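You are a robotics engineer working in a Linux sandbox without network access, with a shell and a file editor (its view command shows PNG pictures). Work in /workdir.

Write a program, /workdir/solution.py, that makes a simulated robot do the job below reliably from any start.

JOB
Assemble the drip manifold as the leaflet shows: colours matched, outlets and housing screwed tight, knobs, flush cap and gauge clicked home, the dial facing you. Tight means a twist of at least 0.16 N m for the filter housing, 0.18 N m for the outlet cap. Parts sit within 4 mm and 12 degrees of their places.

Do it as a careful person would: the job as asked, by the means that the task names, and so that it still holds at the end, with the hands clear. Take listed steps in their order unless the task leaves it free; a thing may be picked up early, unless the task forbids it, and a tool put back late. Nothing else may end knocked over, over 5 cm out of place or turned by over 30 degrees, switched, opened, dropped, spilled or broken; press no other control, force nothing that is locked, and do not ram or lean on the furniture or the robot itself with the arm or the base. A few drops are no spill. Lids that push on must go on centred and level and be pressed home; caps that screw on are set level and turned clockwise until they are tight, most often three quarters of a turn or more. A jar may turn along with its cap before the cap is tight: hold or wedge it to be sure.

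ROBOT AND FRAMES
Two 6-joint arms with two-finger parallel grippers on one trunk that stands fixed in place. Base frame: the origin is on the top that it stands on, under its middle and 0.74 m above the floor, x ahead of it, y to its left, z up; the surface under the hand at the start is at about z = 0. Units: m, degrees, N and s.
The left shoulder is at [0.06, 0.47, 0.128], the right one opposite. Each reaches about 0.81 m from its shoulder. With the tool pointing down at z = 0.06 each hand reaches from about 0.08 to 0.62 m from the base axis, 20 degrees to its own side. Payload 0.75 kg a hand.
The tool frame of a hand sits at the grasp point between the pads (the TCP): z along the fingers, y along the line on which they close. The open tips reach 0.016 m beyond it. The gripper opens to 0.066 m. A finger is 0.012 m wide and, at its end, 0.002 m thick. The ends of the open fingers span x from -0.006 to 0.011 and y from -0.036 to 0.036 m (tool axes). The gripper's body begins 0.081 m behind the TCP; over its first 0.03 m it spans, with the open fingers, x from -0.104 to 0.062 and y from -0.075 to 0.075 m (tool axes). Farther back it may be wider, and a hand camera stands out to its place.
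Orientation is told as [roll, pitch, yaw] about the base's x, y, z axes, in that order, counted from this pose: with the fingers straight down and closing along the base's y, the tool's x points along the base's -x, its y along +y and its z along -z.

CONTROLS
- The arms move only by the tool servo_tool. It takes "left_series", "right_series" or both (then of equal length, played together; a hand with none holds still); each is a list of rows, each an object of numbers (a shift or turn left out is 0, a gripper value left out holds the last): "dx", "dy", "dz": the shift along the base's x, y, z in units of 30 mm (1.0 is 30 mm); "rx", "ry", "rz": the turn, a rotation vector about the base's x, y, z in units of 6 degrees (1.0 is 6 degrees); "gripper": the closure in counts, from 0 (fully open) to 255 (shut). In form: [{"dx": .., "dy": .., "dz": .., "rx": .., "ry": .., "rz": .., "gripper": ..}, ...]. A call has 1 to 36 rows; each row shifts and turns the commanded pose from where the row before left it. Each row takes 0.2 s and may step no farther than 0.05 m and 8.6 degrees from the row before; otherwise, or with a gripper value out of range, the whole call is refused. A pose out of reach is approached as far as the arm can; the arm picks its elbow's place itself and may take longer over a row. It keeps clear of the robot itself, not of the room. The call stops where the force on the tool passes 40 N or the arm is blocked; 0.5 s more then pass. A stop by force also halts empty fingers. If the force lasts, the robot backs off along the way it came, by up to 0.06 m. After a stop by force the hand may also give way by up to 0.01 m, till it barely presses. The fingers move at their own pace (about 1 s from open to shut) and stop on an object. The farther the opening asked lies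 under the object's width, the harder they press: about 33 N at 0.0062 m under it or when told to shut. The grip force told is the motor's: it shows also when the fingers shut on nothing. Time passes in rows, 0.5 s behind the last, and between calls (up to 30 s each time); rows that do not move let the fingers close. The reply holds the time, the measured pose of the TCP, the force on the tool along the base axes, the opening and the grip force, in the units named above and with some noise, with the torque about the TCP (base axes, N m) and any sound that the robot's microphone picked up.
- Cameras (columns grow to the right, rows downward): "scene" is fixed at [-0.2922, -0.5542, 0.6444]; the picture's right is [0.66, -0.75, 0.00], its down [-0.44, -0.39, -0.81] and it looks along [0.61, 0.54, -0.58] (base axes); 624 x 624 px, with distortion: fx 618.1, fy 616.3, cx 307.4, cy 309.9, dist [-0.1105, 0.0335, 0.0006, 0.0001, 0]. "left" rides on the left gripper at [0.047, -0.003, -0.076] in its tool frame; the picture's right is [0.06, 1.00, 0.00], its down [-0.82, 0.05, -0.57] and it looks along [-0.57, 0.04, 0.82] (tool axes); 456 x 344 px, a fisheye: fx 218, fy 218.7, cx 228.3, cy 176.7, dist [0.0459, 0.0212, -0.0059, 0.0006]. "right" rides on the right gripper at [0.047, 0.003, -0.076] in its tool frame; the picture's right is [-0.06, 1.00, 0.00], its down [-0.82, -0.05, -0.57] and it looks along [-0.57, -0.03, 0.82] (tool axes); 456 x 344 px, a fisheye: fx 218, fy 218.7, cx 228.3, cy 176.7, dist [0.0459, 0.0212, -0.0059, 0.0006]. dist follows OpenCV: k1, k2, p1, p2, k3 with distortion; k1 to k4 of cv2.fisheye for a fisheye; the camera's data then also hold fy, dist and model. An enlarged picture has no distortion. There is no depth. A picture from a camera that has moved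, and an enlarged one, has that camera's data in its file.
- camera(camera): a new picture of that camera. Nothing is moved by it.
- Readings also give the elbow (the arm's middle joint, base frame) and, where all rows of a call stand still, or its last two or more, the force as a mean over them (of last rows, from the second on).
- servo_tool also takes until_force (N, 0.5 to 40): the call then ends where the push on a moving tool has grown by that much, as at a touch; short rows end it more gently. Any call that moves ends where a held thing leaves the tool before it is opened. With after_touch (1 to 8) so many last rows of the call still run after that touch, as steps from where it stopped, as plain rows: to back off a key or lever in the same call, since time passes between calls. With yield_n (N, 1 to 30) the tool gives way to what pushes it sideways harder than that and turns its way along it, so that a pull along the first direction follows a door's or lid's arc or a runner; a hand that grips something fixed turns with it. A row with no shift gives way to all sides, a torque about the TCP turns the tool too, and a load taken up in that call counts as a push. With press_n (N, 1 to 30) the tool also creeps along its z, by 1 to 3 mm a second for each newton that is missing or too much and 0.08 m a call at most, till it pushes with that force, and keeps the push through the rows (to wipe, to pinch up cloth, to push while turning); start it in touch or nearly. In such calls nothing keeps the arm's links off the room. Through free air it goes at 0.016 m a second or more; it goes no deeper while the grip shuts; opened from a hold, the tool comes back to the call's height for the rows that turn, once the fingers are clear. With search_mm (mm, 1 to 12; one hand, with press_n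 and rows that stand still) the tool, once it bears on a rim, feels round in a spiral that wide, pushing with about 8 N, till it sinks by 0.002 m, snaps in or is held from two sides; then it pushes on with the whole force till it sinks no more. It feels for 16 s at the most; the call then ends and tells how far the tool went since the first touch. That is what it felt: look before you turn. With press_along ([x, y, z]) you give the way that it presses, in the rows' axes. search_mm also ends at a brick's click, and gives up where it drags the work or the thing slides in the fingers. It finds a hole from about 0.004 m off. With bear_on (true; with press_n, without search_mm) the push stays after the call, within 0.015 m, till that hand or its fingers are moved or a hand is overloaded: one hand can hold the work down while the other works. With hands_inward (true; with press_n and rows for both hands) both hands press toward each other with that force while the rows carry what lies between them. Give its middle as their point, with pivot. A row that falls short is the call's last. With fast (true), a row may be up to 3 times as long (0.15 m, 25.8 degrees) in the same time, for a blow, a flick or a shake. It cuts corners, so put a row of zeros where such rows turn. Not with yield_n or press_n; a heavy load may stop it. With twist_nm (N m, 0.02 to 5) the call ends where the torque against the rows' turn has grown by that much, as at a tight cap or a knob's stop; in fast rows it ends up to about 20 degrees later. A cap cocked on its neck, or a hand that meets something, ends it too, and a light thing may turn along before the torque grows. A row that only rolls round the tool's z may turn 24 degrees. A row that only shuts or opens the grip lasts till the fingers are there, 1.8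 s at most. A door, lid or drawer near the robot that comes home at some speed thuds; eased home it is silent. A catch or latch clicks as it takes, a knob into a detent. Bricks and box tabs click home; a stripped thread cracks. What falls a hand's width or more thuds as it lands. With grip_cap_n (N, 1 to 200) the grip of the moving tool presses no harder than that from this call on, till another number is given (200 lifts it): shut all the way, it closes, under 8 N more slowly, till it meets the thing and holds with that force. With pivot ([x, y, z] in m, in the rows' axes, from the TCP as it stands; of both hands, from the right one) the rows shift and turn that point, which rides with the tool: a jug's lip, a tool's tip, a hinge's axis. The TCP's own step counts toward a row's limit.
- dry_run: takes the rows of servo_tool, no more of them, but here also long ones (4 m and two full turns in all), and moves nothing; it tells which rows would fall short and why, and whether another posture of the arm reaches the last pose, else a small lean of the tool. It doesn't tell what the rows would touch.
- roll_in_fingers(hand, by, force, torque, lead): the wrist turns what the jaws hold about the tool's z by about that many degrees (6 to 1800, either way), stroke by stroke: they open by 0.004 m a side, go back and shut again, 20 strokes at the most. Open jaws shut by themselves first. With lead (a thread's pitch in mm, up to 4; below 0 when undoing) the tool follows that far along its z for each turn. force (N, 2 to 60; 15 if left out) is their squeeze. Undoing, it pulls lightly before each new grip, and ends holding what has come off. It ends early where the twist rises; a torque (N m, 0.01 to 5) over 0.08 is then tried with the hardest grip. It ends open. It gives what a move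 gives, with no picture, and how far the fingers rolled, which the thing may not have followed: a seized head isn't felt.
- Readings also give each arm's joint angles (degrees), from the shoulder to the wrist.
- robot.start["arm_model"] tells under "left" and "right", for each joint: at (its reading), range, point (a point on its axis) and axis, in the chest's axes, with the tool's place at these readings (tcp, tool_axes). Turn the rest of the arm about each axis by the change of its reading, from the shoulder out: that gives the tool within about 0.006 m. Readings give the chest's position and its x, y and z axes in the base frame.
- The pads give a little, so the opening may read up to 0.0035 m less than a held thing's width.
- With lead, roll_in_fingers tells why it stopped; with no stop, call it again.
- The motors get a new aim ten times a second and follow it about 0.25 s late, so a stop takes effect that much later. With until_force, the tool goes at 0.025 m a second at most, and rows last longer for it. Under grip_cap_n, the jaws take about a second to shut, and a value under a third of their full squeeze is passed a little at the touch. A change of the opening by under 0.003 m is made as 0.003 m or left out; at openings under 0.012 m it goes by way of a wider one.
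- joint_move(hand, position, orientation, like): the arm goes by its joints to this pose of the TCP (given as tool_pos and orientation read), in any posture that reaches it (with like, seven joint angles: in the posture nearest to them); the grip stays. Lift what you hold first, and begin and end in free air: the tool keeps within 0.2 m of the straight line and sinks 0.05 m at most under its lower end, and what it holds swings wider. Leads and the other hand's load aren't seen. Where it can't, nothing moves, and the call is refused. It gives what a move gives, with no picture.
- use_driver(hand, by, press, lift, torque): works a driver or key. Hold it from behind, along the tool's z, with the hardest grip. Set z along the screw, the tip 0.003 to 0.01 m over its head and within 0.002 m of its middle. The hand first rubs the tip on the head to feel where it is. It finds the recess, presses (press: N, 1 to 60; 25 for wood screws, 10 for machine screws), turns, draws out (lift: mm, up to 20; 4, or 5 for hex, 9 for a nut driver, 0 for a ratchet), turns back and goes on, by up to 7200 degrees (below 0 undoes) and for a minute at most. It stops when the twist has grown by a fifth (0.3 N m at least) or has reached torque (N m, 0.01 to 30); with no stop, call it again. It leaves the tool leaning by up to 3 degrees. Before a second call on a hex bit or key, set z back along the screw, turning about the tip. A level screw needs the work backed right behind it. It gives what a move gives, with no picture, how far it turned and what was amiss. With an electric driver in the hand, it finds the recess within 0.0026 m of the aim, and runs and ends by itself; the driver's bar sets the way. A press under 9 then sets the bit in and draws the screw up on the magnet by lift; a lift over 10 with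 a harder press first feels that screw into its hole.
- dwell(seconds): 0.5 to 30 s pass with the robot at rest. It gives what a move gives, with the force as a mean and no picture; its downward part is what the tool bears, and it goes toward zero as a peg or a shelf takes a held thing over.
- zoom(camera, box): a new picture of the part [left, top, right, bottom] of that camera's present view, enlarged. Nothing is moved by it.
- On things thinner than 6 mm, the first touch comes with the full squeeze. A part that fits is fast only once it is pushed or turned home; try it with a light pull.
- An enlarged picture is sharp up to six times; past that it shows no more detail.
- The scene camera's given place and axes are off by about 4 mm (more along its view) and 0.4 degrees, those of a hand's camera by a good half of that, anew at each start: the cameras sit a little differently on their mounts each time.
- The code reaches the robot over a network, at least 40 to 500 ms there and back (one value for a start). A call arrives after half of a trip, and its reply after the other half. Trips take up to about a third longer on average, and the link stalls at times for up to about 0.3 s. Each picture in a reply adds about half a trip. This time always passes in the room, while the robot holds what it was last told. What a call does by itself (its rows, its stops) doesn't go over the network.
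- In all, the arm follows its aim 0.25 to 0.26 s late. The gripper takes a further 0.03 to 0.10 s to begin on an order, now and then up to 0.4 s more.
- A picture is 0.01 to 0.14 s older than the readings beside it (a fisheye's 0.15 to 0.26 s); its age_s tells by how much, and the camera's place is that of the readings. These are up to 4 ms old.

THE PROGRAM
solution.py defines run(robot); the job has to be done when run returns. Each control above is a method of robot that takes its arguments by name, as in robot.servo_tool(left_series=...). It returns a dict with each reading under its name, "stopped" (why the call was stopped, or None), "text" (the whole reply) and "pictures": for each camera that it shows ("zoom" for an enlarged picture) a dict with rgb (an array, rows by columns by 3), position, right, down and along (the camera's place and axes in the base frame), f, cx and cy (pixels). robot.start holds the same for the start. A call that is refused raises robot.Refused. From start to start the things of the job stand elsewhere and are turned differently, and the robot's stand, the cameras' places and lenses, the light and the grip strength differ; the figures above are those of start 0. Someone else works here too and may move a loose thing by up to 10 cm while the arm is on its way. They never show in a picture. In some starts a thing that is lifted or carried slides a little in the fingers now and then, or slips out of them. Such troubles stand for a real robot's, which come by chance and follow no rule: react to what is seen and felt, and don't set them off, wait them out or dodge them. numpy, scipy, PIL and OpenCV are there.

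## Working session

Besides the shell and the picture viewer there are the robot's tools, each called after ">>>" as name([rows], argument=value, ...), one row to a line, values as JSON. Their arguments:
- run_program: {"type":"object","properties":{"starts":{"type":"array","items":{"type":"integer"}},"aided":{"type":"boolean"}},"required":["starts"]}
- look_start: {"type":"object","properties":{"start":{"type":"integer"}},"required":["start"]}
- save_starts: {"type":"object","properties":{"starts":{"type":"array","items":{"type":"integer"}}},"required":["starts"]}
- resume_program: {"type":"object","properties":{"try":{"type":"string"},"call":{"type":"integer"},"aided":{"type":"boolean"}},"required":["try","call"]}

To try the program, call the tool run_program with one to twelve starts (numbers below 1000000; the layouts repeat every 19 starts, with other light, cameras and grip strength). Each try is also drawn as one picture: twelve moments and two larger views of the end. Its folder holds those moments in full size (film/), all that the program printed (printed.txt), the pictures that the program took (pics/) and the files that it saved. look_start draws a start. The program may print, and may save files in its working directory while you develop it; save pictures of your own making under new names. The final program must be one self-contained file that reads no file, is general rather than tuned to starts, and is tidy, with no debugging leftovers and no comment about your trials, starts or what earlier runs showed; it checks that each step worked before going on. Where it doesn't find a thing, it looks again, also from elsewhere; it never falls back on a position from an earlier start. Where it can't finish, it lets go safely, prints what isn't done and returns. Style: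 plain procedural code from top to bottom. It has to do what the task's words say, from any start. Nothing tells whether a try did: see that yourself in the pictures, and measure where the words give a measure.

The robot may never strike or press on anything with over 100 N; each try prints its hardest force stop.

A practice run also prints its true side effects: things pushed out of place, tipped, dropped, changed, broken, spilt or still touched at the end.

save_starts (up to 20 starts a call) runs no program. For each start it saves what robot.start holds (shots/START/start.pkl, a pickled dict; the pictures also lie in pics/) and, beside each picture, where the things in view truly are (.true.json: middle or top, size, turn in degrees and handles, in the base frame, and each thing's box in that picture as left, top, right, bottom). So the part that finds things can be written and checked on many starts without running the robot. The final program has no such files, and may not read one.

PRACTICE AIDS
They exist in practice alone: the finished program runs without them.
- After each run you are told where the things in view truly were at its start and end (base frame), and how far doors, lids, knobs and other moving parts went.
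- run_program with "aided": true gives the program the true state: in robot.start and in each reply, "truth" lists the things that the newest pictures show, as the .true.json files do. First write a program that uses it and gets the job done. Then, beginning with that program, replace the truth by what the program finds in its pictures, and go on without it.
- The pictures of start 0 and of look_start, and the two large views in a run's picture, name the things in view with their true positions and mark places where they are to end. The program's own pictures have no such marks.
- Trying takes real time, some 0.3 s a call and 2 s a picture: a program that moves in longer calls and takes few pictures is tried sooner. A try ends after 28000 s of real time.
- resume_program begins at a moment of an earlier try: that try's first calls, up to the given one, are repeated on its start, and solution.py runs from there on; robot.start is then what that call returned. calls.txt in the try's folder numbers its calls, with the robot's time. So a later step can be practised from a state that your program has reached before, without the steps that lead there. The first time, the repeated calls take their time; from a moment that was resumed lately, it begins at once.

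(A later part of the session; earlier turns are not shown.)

View /workdir/tmp/a.png

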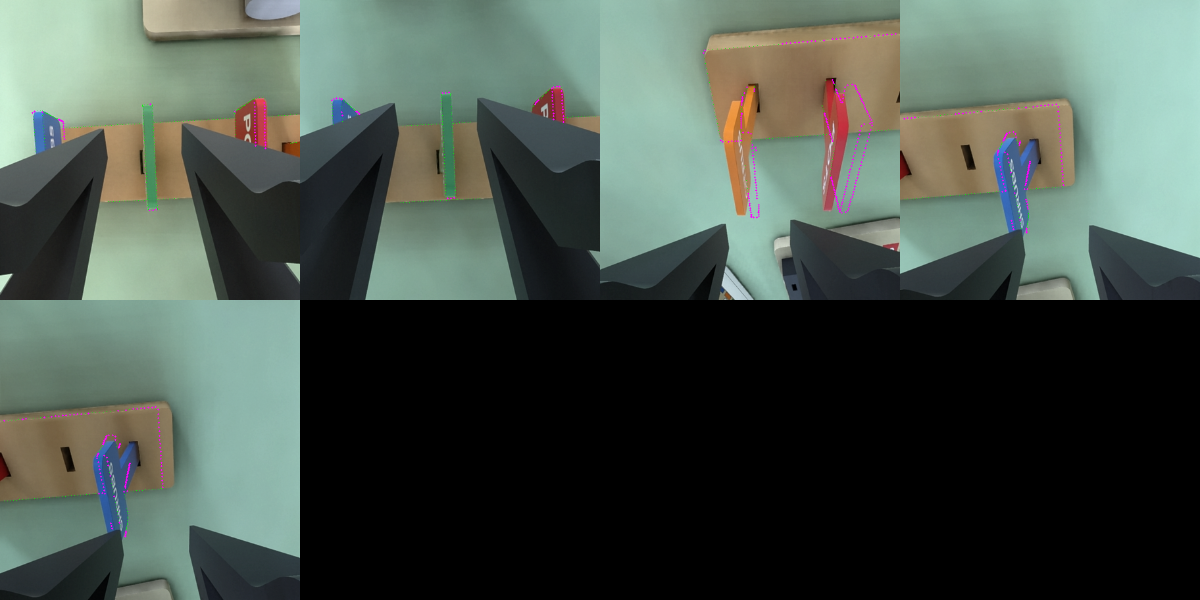

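```bash
cd /workdir; ls; wc -l src/*; ls runs | tail -20; cat build.py
```

```text
build.py
dev
exp
pics
runs
shots
solution.py
src
start0
tmp
v.sh
  103 src/s1_math.py
  260 src/s2_vision.py
   59 src/s3_shapes.py
  169 src/s4_arm.py
  105 src/s5_sight.py
  255 src/s6_find.py
  134 src/s7_move.py
  147 src/s8_plan.py
  333 src/s9_handle.py
  160 src/sa_survey.py
  191 src/sb_run.py
 1916 total
027_start1
027_start10
027_start12
027_start2
027_start3
027_start4
027_start5
027_start7
027_start8
028_start0
028_start2
028_start3
028_start7
029_start0
030_start2
031_start7
032_start0
032_start1
032_start2
032_start4
import sys,glob,re
mode=sys.argv[1]; out=sys.argv[2] if len(sys.argv)>2 and sys.argv[2]!='-' else 'solution.py'
src=''.join(open(f).read().rstrip('\n')+'\n\n' for f in sorted(glob.glob('/workdir/src/s*.py')))
lines=[]
for l in src.split('\n'):
    if l.endswith('#D'):
        if mode=='final': continue
    lines.append(l)
src='\n'.join(lines).rstrip('\n')+'\n'
src=re.sub(r'\n{2,}(# -{20,})',r'\n\n\n\1',src)
if mode!='final':
    src=src.replace("import cv2\n","import sys; sys.path.insert(0,'/workdir/dev')\nfrom hooks import DEV, Rec\nimport cv2\n",1)
    for f in sys.argv[3:]: src+='\n'+open(f).read()
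open('/workdir/'+out,'w').write(src)
```

```bash
cd /workdir; cat src/s1_math.py src/s2_vision.py
```

```text
"""Assembles the drip manifold as its leaflet shows.

Every thing is described by a few rods and boxes. Their edges are matched with the hand cameras' pictures. That tells
where the parts lie, how they sit in the fingers and, from the manifold, where the hands truly are.
Poses are 4x4 matrices in metres, in the base frame. Shapes are given in millimetres.
"""
from collections import namedtuple
from itertools import product

import cv2
import numpy as np
from numpy.linalg import inv, norm
from scipy.optimize import minimize
from scipy.spatial.transform import Rotation

MM = 0.001
DEG = np.pi / 180
HANDS = ('left', 'right')


class Trouble(Exception):
    """A step did not work."""


class Record:
    """Named values."""

    def __init__(self, **values):
        vars(self).update(values)


# ---------------------------------------------------------------- poses

def unit(v):
    v = np.asarray(v, float)
    return v / (norm(v, axis=-1, keepdims=True) + 1e-15)


def shifted(x=0.0, y=0.0, z=0.0):
    pose = np.eye(4)
    pose[:3, 3] = x, y, z
    return pose


def turned(x=0.0, y=0.0, z=0.0):
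    """The turn by a rotation vector."""
    pose = np.eye(4)
    pose[:3, :3] = cv2.Rodrigues(np.array([x, y, z], float))[0]
    return pose


def from_twist(twist):
    return shifted(*twist[:3]) @ turned(*twist[3:])


def to_twist(pose):
    return np.r_[pose[:3, 3], Rotation.from_matrix(pose[:3, :3]).as_rotvec()]


def difference(goal, pose):
    """Shift and turn, along the base's axes, that take pose to goal."""
    return np.r_[goal[:3, 3] - pose[:3, 3], Rotation.from_matrix(goal[:3, :3] @ pose[:3, :3].T).as_rotvec()]


def carry(pose, points):
    return np.asarray(points, float) @ pose[:3, :3].T + pose[:3, 3]


def moved_to(pose, point):
    return shifted(*(point - pose[:3, 3])) @ pose


def turned_about(frame, angle):
    """The turn about a frame's z that looks clockwise from above."""
    return frame @ turned(z=-angle) @ inv(frame)


def wrap(angle):
    return (angle + np.pi) % (2 * np.pi) - np.pi


def heading(vector):
    return np.arctan2(vector[1], vector[0])


def angle_between(a, b):
    return np.arccos(np.clip(unit(a) @ unit(b), -1, 1))


def aligning(a, b):
    """The least turn that lays direction a on direction b."""
    return turned(*unit(np.cross(a, b)) * angle_between(a, b))


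def tilt_of(tool):
    """How far the fingers are from pointing straight down."""
    return np.arccos(np.clip(-tool[2, 2], -1, 1))


def pointing(point, yaw, lean=0.0):
    """A tool pose with the fingers down, then leaned so that they point ahead, along the yaw."""
    return shifted(*point) @ turned(z=yaw) @ turned(y=np.pi - lean)


# ---------------------------------------------------------------- cameras

def project(pic, points):
    """Pixels of points that are given in the camera's frame."""
    points = np.asarray(points, float)
    if pic.get('model') == 'fisheye':
        off_axis = norm(points[..., :2], axis=-1) + 1e-12
        angle = np.arctan2(off_axis, points[..., 2])
        scale = angle * np.polyval([*pic['dist'][::-1], 1], angle ** 2) / off_axis
    else:
        scale = 1 / np.maximum(points[..., 2], 1e-4)
    return points[..., :2] * scale[..., None] * (pic['f'], pic.get('fy', pic['f'])) + (pic['cx'], pic['cy'])


def rays(pic, pixels):
    """Unit rays through pixels, in the camera's frame."""
    flat = (np.asarray(pixels, float) - (pic['cx'], pic['cy'])) / (pic['f'], pic.get('fy', pic['f']))
    if pic.get('model') != 'fisheye':
        return unit(np.concatenate([flat, np.ones_like(flat[..., :1])], -1))
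    angle = bent = norm(flat, axis=-1, keepdims=True) + 1e-12
    for _ in range(8):
        angle = bent / np.polyval([*pic['dist'][::-1], 1], angle ** 2)
    return np.concatenate([flat / bent * np.sin(angle), np.cos(angle)], -1)


def pixels_of(pic, points):
    return project(pic, carry(inv(pic['pose']), points))


def at_height(pic, pixels, z):
    """Where the rays through pixels meet a level plane."""
    eye, along = pic['pose'][:3, 3], rays(pic, pixels) @ pic['pose'][:3, :3].T
    return eye + along * ((z - eye[2]) / np.minimum(along[..., 2:], -1e-3))


def in_view(pic, pixels, margin=4):
    """Which pixels lie in the picture and beside the fingers."""
    height, width = pic['hidden'].shape
    inside = (pixels >= margin).all(-1) & (pixels < (width - margin, height - margin)).all(-1)
    u, v = np.clip(pixels.round().astype(int), 0, (width - 1, height - 1)).T
    return inside & ~pic['hidden'][v, u].T


def softened(pic, stride=1):
    """The picture, blurred for reading it at every so many pixels."""
    if stride not in pic['soft']:
        pic['soft'][stride] = cv2.GaussianBlur(pic['rgb'].astype(np.float32), (0, 0), 0.8 * stride)
    return pic['soft'][stride]


def colours_at(pic, pixels, stride=1):
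    u, v = np.moveaxis(pixels.astype(np.float32), -1, 0)
    return cv2.remap(softened(pic, stride), u, v, cv2.INTER_LINEAR, borderMode=cv2.BORDER_REPLICATE)


def contrast(step, mean):
    """A step of colour as one of brightness and two of hue. Shadows hardly change the hue, so it counts for more."""
    return step / (mean + 20) @ np.array([[1 / 3, 2.1, -1.2], [1 / 3, -2.1, -1.2], [1 / 3, 0, 2.4]], np.float32)


def along_step(found, wanted):
    """How much of a contrast is the wanted one. A slight step of brightness may be reversed by a shadow."""
    parts = found * unit(wanted)
    reversible = (abs(wanted[..., 0]) < 0.5) & (parts[..., 0] < 0)
    return parts.sum(-1) - 1.7 * parts[..., 0] * reversible


# ---------------------------------------------------------------- shapes and their edges

# A solid is the unit cylinder or the unit cube, mapped by its frame. Edges to be matched: t(op), b(ottom), s(ides).
Solid = namedtuple('Solid', 'round frame colour edges')


def rod(colour, radius, z0, z1, edges='', x=0, y=0):
    frame = shifted(x * MM, y * MM, (z0 + z1) / 2 * MM) @ np.diag([radius * MM, radius * MM, (z1 - z0) / 2 * MM, 1])
    return Solid(True, frame, np.array(colour, float), edges)


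def box(colour, x0, x1, y0, y1, z0, z1, edges=''):
    low, high = np.array([x0, y0, z0]) * MM, np.array([x1, y1, z1]) * MM
    return Solid(False, shifted(*(low + high) / 2) @ np.diag([*(high - low) / 2, 1]), np.array(colour, float), edges)


def placed(shape, pose):
    return [solid._replace(frame=pose @ solid.frame) for solid in shape]


def cast(solids, along, up):
    """Depth, shaded colour and number of the solid that each ray from the origin meets."""
    depth, colour, which = np.full(len(along), 9.0), np.zeros((len(along), 3)), np.full(len(along), -1)
    for number, solid in enumerate(solids):
        middle = solid.frame[:3, 3]
        beyond = middle @ middle - (solid.frame[:3, :3] ** 2).sum()
        near = np.flatnonzero(along @ middle > np.sqrt(beyond)) if beyond > 0 else np.arange(len(along))
        if not len(near):
            continue
        back = inv(solid.frame)
        eye, ray = back[:3, 3], along[near] @ back[:3, :3].T + 1e-12
        enter, leave = (-np.sign(ray) - eye) / ray, (np.sign(ray) - eye) / ray
        if solid.round:
            a, b = (ray[:, :2] ** 2).sum(1), ray[:, :2] @ eye[:2]
            square = b * b - a * (eye[:2] @ eye[:2] - 1)
            root = np.sqrt(np.maximum(square, 0))
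            enter[:, 0] = enter[:, 1] = np.where(square > 0, (-b - root) / a, 9)
            leave[:, 0] = leave[:, 1] = (root - b) / a
        face, far = enter.argmax(1), enter.max(1)
        hit = (far < leave.min(1)) & (far > 0) & (far < depth[near])
        near, far, ray, face = near[hit], far[hit], ray[hit], face[hit]
        normal = -np.sign(ray) * np.eye(3)[face]
        if solid.round:
            normal[face < 2, :2] = (eye + ray * far[:, None])[face < 2, :2]
        depth[near], which[near] = far, number
        colour[near] = solid.colour * (0.72 + 0.28 * unit(normal @ back[:3, :3]) @ up)[:, None]
    return depth, colour, which


def outline(solid, per_radian):
    """Points along a solid's edges as seen from the origin, and the edges' directions, on the unit solid."""
    counts = norm(solid.frame[:3, :3], axis=0) * per_radian / max(norm(solid.frame[:3, 3]), 0.05)
    points, tangents, lines = [np.zeros((0, 3))], [np.zeros((0, 3))], []
    for z, name in ((1, 't'), (-1, 'b')):
        if name in solid.edges and solid.round:
            around = np.linspace(0, 2 * np.pi, int(np.clip(6.3 * counts[0], 10, 160)), endpoint=False)
            points.append(np.c_[np.cos(around), np.sin(around), np.full(len(around), z)])
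            tangents.append(np.c_[-np.sin(around), np.cos(around), 0 * around])
        elif name in solid.edges:
            lines += [((0, -1, z), 0), ((0, 1, z), 0), ((-1, 0, z), 1), ((1, 0, z), 1)]
    if 's' in solid.edges and solid.round:
        eye = inv(solid.frame)[:2, 3]
        if norm(eye) > 1.2:
            sides = heading(eye) + np.arccos(1 / norm(eye)) * np.array([-1, 1])
            lines += [((np.cos(side), np.sin(side), 0), 2) for side in sides]
    elif 's' in solid.edges:
        lines += [((x, y, 0), 2) for x in (-1, 1) for y in (-1, 1)]
    for middle, axis in lines:
        count = int(np.clip(2 * counts[axis], 2, 120))
        tangents.append(np.tile(np.eye(3)[axis], (count, 1)))
        points.append(middle + tangents[-1] * ((np.arange(count)[:, None] + 0.5) / count * 2 - 1))
    return np.vstack(points), np.vstack(tangents)


def normals_of(pic, points, tangents):
    along = unit(project(pic, points + 1e-4 * unit(tangents)) - project(pic, points))
    return np.c_[-along[:, 1], along[:, 0]]


def visible_edges(pic, shape, pose, backdrop, spacing=4):
    """The edges that the picture should show: points in the shape's frame, normals in the picture, colour steps."""
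    to_camera = inv(pic['pose'])
    solids = placed(shape, to_camera @ pose)
    outlines = [outline(solid, pic['f'] / spacing) for solid in solids]
    owner = np.concatenate([np.full(len(points), number) for number, (points, _) in enumerate(outlines)])
    points = np.vstack([carry(solid.frame, points) for solid, (points, _) in zip(solids, outlines)])
    tangents = np.vstack([tangents @ solid.frame[:3, :3].T for solid, (_, tangents) in zip(solids, outlines)])
    keep = (points[:, 2] > 0.02) & in_view(pic, project(pic, points))
    points, tangents, owner = points[keep], tangents[keep], owner[keep]
    pixels, normals = project(pic, points), normals_of(pic, points, tangents)
    beside = rays(pic, np.vstack([pixels + normals * off for off in (0.7, -0.7, 2.2, -2.2)]))
    depth, colour, which = cast(solids + placed(backdrop, to_camera), beside, to_camera[:3, 2])
    depth, colour, which = depth.reshape(4, -1), colour.reshape(4, -1, 3), which.reshape(4, -1)
    steps = contrast(colour[0] - colour[1], colour[:2].mean(0))
    keep = (which[:2] == owner).any(0) & (which[:2] == which[2:]).all(0) & (which >= 0).all(0)
    keep &= (depth[:2].min(0) > norm(points, axis=1) * (1 - 14 / pic['f']) - MM) & (norm(steps, axis=1) > 0.12)
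    return Record(points=carry(inv(to_camera @ pose), points[keep]), normals=normals[keep], steps=steps[keep])


def seek_edges(pic, pixels, edges, reach):
    """How far along its normal each edge is found, and how clearly."""
    stride = int(np.ceil(reach / 8))
    offsets = np.arange(-np.ceil(reach / stride) - 2, np.ceil(reach / stride) + 3) * stride
    grid = pixels[:, None] + edges.normals[:, None] * offsets[:, None]
    sideways = edges.normals[:, None, ::-1] * (1.2, -1.2) * stride
    profile = sum(colours_at(pic, grid + side * sideways, stride) for side in (-1, 0, 1)) / 3
    slope = contrast(profile[:, 2:] - profile[:, :-2], profile[:, 1:-1])
    clarity = along_step(slope, edges.steps[:, None])
    rise = clarity * (profile[:, 1:-1].mean(2) + 20)
    clarity = clarity * np.clip(clarity / (norm(slope, axis=2) + 1e-6), 0, 1) ** 2
    peak = (rise[:, 1:-1] >= rise[:, 2:]) & (rise[:, 1:-1] > rise[:, :-2])
    clarity = np.where(peak, np.minimum(clarity[:, 1:-1], 0.6 * norm(edges.steps, axis=1)[:, None]), 0)
    rows, best = np.arange(len(pixels)), (clarity * np.exp(-0.7 * (offsets[2:-2] / reach) ** 2)).argmax(1)
    before, top, after = rise[rows, best], rise[rows, best + 1], rise[rows, best + 2]
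    between = np.clip(0.5 * (before - after) / np.minimum(before - 2 * top + after, -1e-6), -0.5, 0.5)
    return offsets[2:-2][best] + between * stride, np.clip((clarity[rows, best] - 0.025) / 0.1, 0, 1)


def fit_shape(pic, shape, pose, backdrop, doubt, reaches=(8, 6, 4, 3), guess=None):
    """Moves a pose, within its covariance (of a twist in its own frame), until the edges lie on the picture's."""
    twist = np.zeros(6) if guess is None else to_twist(inv(pose) @ guess)
    prior, to_camera = inv(doubt), inv(pic['pose'])
    for turn, reach in enumerate(reaches):
        if turn % 2 == 0:
            edges = visible_edges(pic, shape, pose @ from_twist(twist), backdrop)
        if len(edges.points) < 10:
            return Record(pose=pose, twist=np.zeros(6), doubt=doubt, match=0.0, count=0, middle=np.zeros(3))
        pixels = pixels_of(pic, carry(pose @ from_twist(twist), edges.points))
        offsets, clarity = seek_edges(pic, pixels, edges, reach)
        found = pixels + edges.normals * offsets[:, None]
        for width in reach * np.array([1, 0.6, 0.4, 0.3]):
            frame = to_camera @ pose @ from_twist(twist)
            points = carry(frame, edges.points)
            pixels = project(pic, points)
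            miss = ((found - pixels) * edges.normals).sum(1)
            slopes = np.stack([((project(pic, points + 1e-5 * axis) - pixels) * edges.normals).sum(1) / 1e-5
                               for axis in frame[:3, :3].T], 1)
            slopes = np.c_[slopes, np.cross(edges.points, slopes)]
            weights = clarity / (1 + (miss / width) ** 2) ** 2 / 4
            knowledge = slopes.T @ (slopes * weights[:, None]) + prior
            step = np.linalg.solve(knowledge, slopes.T @ (weights * miss) - prior @ twist)
            twist = to_twist(from_twist(twist) @ from_twist(step))
    matched = (clarity > 0.05) & (abs(miss) < max(1.5, 0.4 * reach))
    DEV.overlay(pic, pixels, matched)  #D
    return Record(pose=pose @ from_twist(twist), twist=twist, doubt=inv(knowledge), match=matched.mean(),
                           count=int(matched.sum()), middle=edges.points.mean(0))


def best_shift(pic, shape, pose, backdrop, reach, stride=2):
    """The shift in the picture, up to reach pixels, at which a shape's edges match best, and how well they do."""
    edges = visible_edges(pic, shape, pose, backdrop, 2 * stride)
    if len(edges.points) < 10:
        return np.zeros(2), 0.0
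    image = softened(pic, stride)
    slopes = np.dstack([contrast(cv2.Sobel(image, -1, *order), image) for order in ((1, 0), (0, 1))]) * (stride / 4)
    count = int(reach / stride)
    span = count * stride
    slopes = np.pad(slopes, ((span, span), (span, span), (0, 0)))
    pixels = pixels_of(pic, carry(pose, edges.points)).round().astype(int)
    some = np.linspace(0, len(pixels) - 1, min(len(pixels), 250)).astype(int)
    score = 0
    for (u, v), normal, step in zip(pixels[some], edges.normals[some], edges.steps[some]):
        window = slopes[v:v + 2 * span + 1:stride, u:u + 2 * span + 1:stride]
        rise = along_step(window[..., :3] * normal[0] + window[..., 3:] * normal[1], step)
        score = score + np.clip(rise, 0, 0.25) * (rise ** 2 / (np.einsum('ijk,ijk->ij', window, window) + 1e-9)) ** 2
    row, column = np.unravel_index(score.argmax(), score.shape)
    return (np.array([column, row]) - count) * stride, score.max() / len(some)


def find_shape(pic, shape, pose, backdrop, doubt):
    """Fits a shape, after a search for it that is as wide as its covariance calls for."""
    points = visible_edges(pic, shape, pose, backdrop).points
    guess, reaches = pose, (6, 4, 3, 3)
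    if len(points) >= 10:
        lever = np.c_[np.eye(3), np.cross(np.eye(3), points.mean(0)).T]
        distance = norm(carry(pose, points.mean(0)) - pic['pose'][:3, 3])
        blur = np.sqrt(np.trace(lever @ doubt @ lever.T) / 2) * pic['f'] / distance
        if blur > 2.5:
            shift, _ = best_shift(pic, shape, pose, backdrop, min(4 * blur, 90), 2 if blur < 14 else 3)
            pixel = pixels_of(pic, carry(pose, points)).mean(0)
            guess = pic['pose'] @ aligning(rays(pic, pixel), rays(pic, pixel + shift)) @ inv(pic['pose']) @ pose
            reaches = (12, 8, 6, 5, 4, 3)
    return fit_shape(pic, shape, pose, backdrop, doubt, reaches, guess)


def spread(shifts, turns, frame=np.eye(4)):
    """A twist's covariance, from standard deviations (mm, degrees) along the axes of a frame and about them."""
    lever = np.kron(np.eye(2), frame[:3, :3])
    lever[:3, 3:] = np.cross(frame[:3, 3], frame[:3, :3].T).T
    lever = lever * np.r_[np.broadcast_to(shifts, 3) * MM, np.broadcast_to(turns, 3) * DEG]
    return lever @ lever.T
```

```bash
cd /workdir; cat src/s3_shapes.py src/s4_arm.py
```

```text
# ---------------------------------------------------------------- the things

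GREY, BLACK, HOLE, WHITE = (100, 103, 108), (30, 32, 34), (11, 11, 13), (163, 166, 166)
BRASS, WOOD, CLEAR, STEEL = (155, 125, 38), (165, 127, 84), (126, 147, 160), (140, 140, 143)
BOARD, TABLE, MIRROR = (138, 134, 112), (116, 140, 119), (100, 120, 103)
COLOURS = {'green': (48, 100, 62), 'orange': (165, 92, 37), 'blue': (37, 73, 128), 'red': (130, 33, 39)}
GROUND = [box(TABLE, -2000, 2000, -2000, 2000, -10, 0)]

# The manifold's frame lies on the table under the first outlet: x away from the robot, y to its left.
LINES = (0, -64, -128, -192)
VALVE_X, LABEL_X, RAIL_X, PORT_Y, FILTER_Y, BOARD_TOP = -45.2, -70, 43, 60, 124, 18.2


def manifold_shape(labels):
    shape = [box(BOARD, -82, 58, -240, 184, 0, BOARD_TOP), box(BLACK, 33.2, 52.5, -220, 28, 18, 42.3, 'ts')]
    pipe = [rod(GREY, 16.5, -215, 170), rod(GREY, 19, -236, -215), rod(BRASS, 18, 170, 196, 'tbs')]
    shape += placed(pipe, shifted(z=37.5 * MM) @ turned(x=-np.pi / 2))
    for y, label in zip(LINES, labels):
        shape += [box(COLOURS[label], LABEL_X - 8.5, LABEL_X + 8.5, y - 24, y + 24, 18, BOARD_TOP + 0.05, 't'),
                  rod(GREY, 16, 37, 63, y=y), rod((120, 123, 130), 13.35, 63, 78, 't', y=y),
                  rod((45, 46, 50), 8.4, 78, 78.05, 't', y=y), box(GREY, VALVE_X, 0, y - 7, y + 7, 24, 40),
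                  rod(GREY, 11, 18, 47, 't', VALVE_X, y), rod(BRASS, 3.3, 47, 56, 'tbs', VALVE_X, y),
                  box(HOLE, RAIL_X - 2.6, RAIL_X + 2.6, y - 7.4, y + 7.4, 42.3, 42.35, 't')]
    shape += [rod(GREY, 11.7, 37, 70.7, y=PORT_Y), rod((45, 95, 170), 10, 70.7, 72.2, 't', y=PORT_Y),
              rod(BLACK, 6.4, 72.2, 72.25, 't', y=PORT_Y), rod(BLACK, 24, 18, 62.4, 'ts', y=FILTER_Y),
              rod(BLACK, 19, 62.4, 74.2, 'ts', y=FILTER_Y), rod(HOLE, 13.45, 74.2, 74.25, 't', y=FILTER_Y)]
    return shape + [box(BLACK, -24, 24, y - 5, y + 5, 18, 40.5) for y in (88, -32, -160)]


RACK_SLOTS = (-69, -23, 23, 69)


def part_shape(kind, colour=None):
    """A part as it stands in the manifold, with the origin at its lower end."""
    tint = COLOURS.get(colour)
    if kind == 'knob':
        return [rod(WHITE, 12.9, 0, 13.5, 'bs'), rod(WHITE, 11.8, 13.5, 15, 't')]
    if kind == 'insert':
        return [rod(tint, 7.4, 0, 16.3, 'bs'), rod(tint, 12.5, 16.3, 24.2, 'tbs')]
    if kind == 'cap':
        return [rod(BLACK, 18, 0, 23, 'tbs'), rod(BLACK, 3, 23, 42, 'ts')]
    if kind == 'screen':
        return [rod(WHITE, 13, 0, 8.5, 'tbs'), rod(GREY, 12.8, 8.5, 50, 's'), rod(WHITE, 13, 50, 58, 'tbs'),
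                rod(BLACK, 8.5, 58, 58.05, 't')]
    if kind == 'housing':
        return [rod(BLACK, 27, 0, 18, 'tbs'), rod(CLEAR, 23.1, 18, 59.3, 'ts'), rod(CLEAR, 4.9, 59.3, 69, 'ts')]
    if kind == 'flush cap':
        return [rod(BRASS, 11, 0, 15, 'tbs')]
    if kind == 'gauge':
        case = [rod(WHITE, 22, -10.2, -10, 'b'), rod(MIRROR, 22, -10, 10), rod(STEEL, 22, 10, 10.2, 't')]
        stem = [rod(BRASS, 5.8, 0, 15, 'bs'), rod(BRASS, 10, 15, 25, 'bs')]
        return stem + placed(case, shifted(z=45 * MM) @ turned(y=np.pi / 2))
    if kind == 'stand':
        return [box(WOOD, -28, 28, -28, 28, 0, 18, 't'), rod(BLACK, 6.6, 18, 18.05, 't')]
    if kind == 'rack':
        return [box(WOOD, -93, 93, -25, 25, 0, 28, 't')]
    return [box(tint, -2, 2, -7, 7, 0, 69, 'bs'), box(tint, -2, 2, -22, 22, 69, 102, 'tbs')]


# ---------------------------------------------------------------- the arms

GIVE = np.array([0.45, 0.455, 0.4, 1.3, 0.8, 2.5]) * DEG         # how far each joint trails its command, per N m
PLAY = GIVE * [[-0.25, -2.5, -1.7, -0.11, -0.33, -0.04], [0.3, 1.7, 1.4, 0.11, 0.35, 0.04]]      # by friction alone
LOWEST = np.array([-170, -80, 20, -150, 18, -168]) * DEG         # joint angles as joints_for counts them
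HIGHEST = np.array([170, 76, 160, 150, 118, 168]) * DEG
STILL = [{}]


def tool_reading(reply, hand):
    pose = shifted(*reply[hand + '_tool_pos'])
    pose[:3, :3] = Rotation.from_euler('xyz', reply[hand + '_orientation'], degrees=True).as_matrix() * (-1, 1, -1)
    return pose


def camera_reading(pic):
    pose = shifted(*pic['position'])
    pose[:3, :3] = Rotation.from_matrix(np.array([pic['right'], pic['down'], pic['along']]).T).as_matrix()
    return pose


def new_arm(start, hand):
    model, lens = start['arm_model'][hand], dict(start['pictures'][hand])
    shoulder, elbow, wrist = (np.array(model['point'][joint]) for joint in (1, 3, 5))
    lens['size'] = lens.pop('rgb').shape[1::-1]
    return Record(
        hand=hand, side=np.sign(shoulder[1]), shoulder=shoulder + start['chest position'], lens=lens,
        lengths=(norm(elbow - shoulder), norm(wrist - elbow), norm(model['tcp'] - wrist)),
        mount=inv(tool_reading(start, hand)) @ camera_reading(lens), errors=3 + 21 * HANDS.index(hand),
        held=None, grasp=np.eye(4), width=0.055, gain=np.ones(3))


def pose_for(arm, joints):
    upper, fore, hand = arm.lengths
    elbow = shifted(*arm.shoulder) @ turned(z=joints[0]) @ turned(y=joints[1]) @ shifted(z=upper)
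    wrist = elbow @ turned(y=joints[2]) @ shifted(z=fore)
    return wrist @ turned(z=joints[3]) @ turned(y=joints[4]) @ turned(z=joints[5]) @ shifted(z=hand)


def joints_for(arm, pose):
    """Waist, shoulder, elbow, forearm roll, wrist pitch and wrist roll. Out of reach, the elbow is straight."""
    upper, fore, hand = arm.lengths
    wrist = pose[:3, 3] - hand * pose[:3, 2] - arm.shoulder
    elbow = np.arccos(np.clip((wrist @ wrist - upper ** 2 - fore ** 2) / (2 * upper * fore), -1, 1))
    shoulder = np.arctan2(norm(wrist[:2]), wrist[2]) - np.arctan2(fore * np.sin(elbow), upper + fore * np.cos(elbow))
    rest = (inv(turned(z=heading(wrist)) @ turned(y=shoulder + elbow)) @ pose)[:3, :3]
    return np.array([heading(wrist), shoulder, elbow, heading(rest[:, 2]), np.arccos(np.clip(rest[2, 2], -1, 1)),
                     np.arctan2(rest[2, 1], -rest[2, 0])])


def leeway(arm, pose):
    """How far the joints are from their limits. Below zero, the pose is out of reach."""
    joints = joints_for(arm, pose)
    return min((joints - LOWEST).min(), (HIGHEST - joints).min())


# The readings are off. A Kalman filter holds the manifold's x, y and yaw and, for each arm, the offsets of its joints
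# (6), of its base (3), of its camera (6) and a rest that changes as the arm moves (6).
ARM_DOUBT = np.r_[np.array([1, 0.6, 0.8, 2.5, 2, 3]) * DEG, 0.7 * MM, 0.7 * MM, 3 * MM,
                  np.full(3, 2.2 * MM), np.full(3, 0.25 * DEG), np.full(3, 0.6 * MM), np.full(3, 0.15 * DEG)]


def true_tool(arm, reading, errors):
    own = errors[arm.errors:]
    return shifted(*own[6:9]) @ pose_for(arm, joints_for(arm, reading) + own[:6]) @ from_twist(own[15:21])


def true_mount(arm, errors):
    return arm.mount @ from_twist(errors[arm.errors + 9:arm.errors + 15])


def true_board(errors):
    return shifted(*errors[:2]) @ turned(z=errors[2])


def tool_pose(job, arm):
    return true_tool(arm, tool_reading(job.reply, arm.hand), job.errors)


def reading_for(job, arm, pose):
    own = job.errors[arm.errors:]
    return pose_for(arm, joints_for(arm, shifted(*-own[6:9]) @ pose @ inv(from_twist(own[15:21]))) - own[:6])


def note_reply(job, reply):
    """Keeps the newest readings. The passing part of an arm's error fades with the way that it has gone."""
    for arm in job.arms:
        way = difference(tool_reading(reply, arm.hand), tool_reading(job.reply, arm.hand))
        fade = np.ones(len(job.errors))
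        passing = slice(arm.errors + 15, arm.errors + 21)
        fade[passing] = np.exp(-norm(way[:3]) / 0.15 - norm(way[3:]) / 1.0)
        job.errors *= fade
        job.doubt *= np.outer(fade, fade)
        job.doubt[passing, passing] += np.diag((1 - fade[passing] ** 2) * ARM_DOUBT[15:] ** 2)
    job.reply = reply


def row_of(step):
    return dict(zip(('dx', 'dy', 'dz', 'rx', 'ry', 'rz'), map(float, np.r_[step[:3] / 0.03, step[3:] / (6 * DEG)])))


def against_sag(arm, joints):
    """The pose to command so that the arm's own weight leaves the joints at these angles."""
    outward = pose_for(arm, joints)[:2, 2] @ (np.cos(joints[0]), np.sin(joints[0]))
    elbow = 0.47 * np.sin(joints[1] + joints[2]) + 0.3 * outward
    return pose_for(arm, joints - np.array([0, 0.84 * np.sin(joints[1]) + elbow, elbow, 0, 0, 0]) * DEG)


def rows_through(arm, commands, stride=0.045, turn=8.4):
    """Rows that lead the joints' commands from the first set of angles through the others."""
    rows, poses = [], [against_sag(arm, command) for command in commands]
    for here, there in zip(poses, poses[1:]):
        step = difference(there, here)
        count = int(np.ceil(max(norm(step[:3]) / stride, norm(step[3:]) / (turn * DEG), 1e-6)))
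        rows += [row_of(step / count)] * count
    return rows


def servo(job, arm, rows, **options):
    """Plays rows. Returns why the call stopped, if it did."""
    for first in range(0, len(rows), 36):
        try:
            note_reply(job, job.robot.servo_tool(**{arm.hand + '_series': rows[first:first + 36]}, **options))
        except job.robot.Refused as refusal:
            raise Trouble('a move was refused: %s' % refusal)
        job.heard += job.reply.get('heard', '')
        if job.reply['stopped'] or job.reply.get('heard'):  #D
            DEV.log('   reply:', job.reply['stopped'], '| heard', job.reply.get('heard'))  #D
        if arm.held and 'left the tool' in (job.reply['stopped'] or ''):
            raise Trouble('the %s left the fingers' % arm.held.kind)
        if job.reply['stopped']:
            break
    return job.reply['stopped']


def joints_at(job, arm, pose):
    return joints_for(arm, reading_for(job, arm, pose))


def joint_state(job, arm):
    """The joints' angles and, reckoned from the motors' torque, how far their commands lead them."""
    joints = joints_for(arm, tool_reading(job.reply, arm.hand))
    wrists = [pose_for(arm, joints + step) @ shifted(z=-arm.lengths[2]) for step in np.eye(7, 6, -1) * 1e-6]
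    slopes = np.array([difference(wrist, wrists[0]) for wrist in wrists[1:]]) / 1e-6
    force = job.reply.get(arm.hand + '_mean force', job.reply[arm.hand + '_ft_force'])
    lead = -GIVE * (slopes @ np.r_[force, job.reply[arm.hand + '_wrist_torque']])
    return joints, 0.4 * lead + 0.6 * np.clip(lead, *PLAY)


def commands_for(job, arm, path):
    """The present command, and those that take the joints along a path in spite of their friction."""
    here, lead = joint_state(job, arm)
    commands = [here + lead]
    for there in path:
        here, lead = there, np.clip(lead + 6 * (there - here), *PLAY)
        commands.append(there + lead)
    return commands


def follow(job, arm, poses, stride=0.045, **options):
    commands = commands_for(job, arm, [joints_at(job, arm, pose) for pose in poses])
    return servo(job, arm, rows_through(arm, commands, stride) + STILL, **options)


def relax(job, arm):
    """Takes the command back to where the arm is, so that it presses no more."""
    joints, lead = joint_state(job, arm)
    servo(job, arm, rows_through(arm, [joints + lead, joints]))
```

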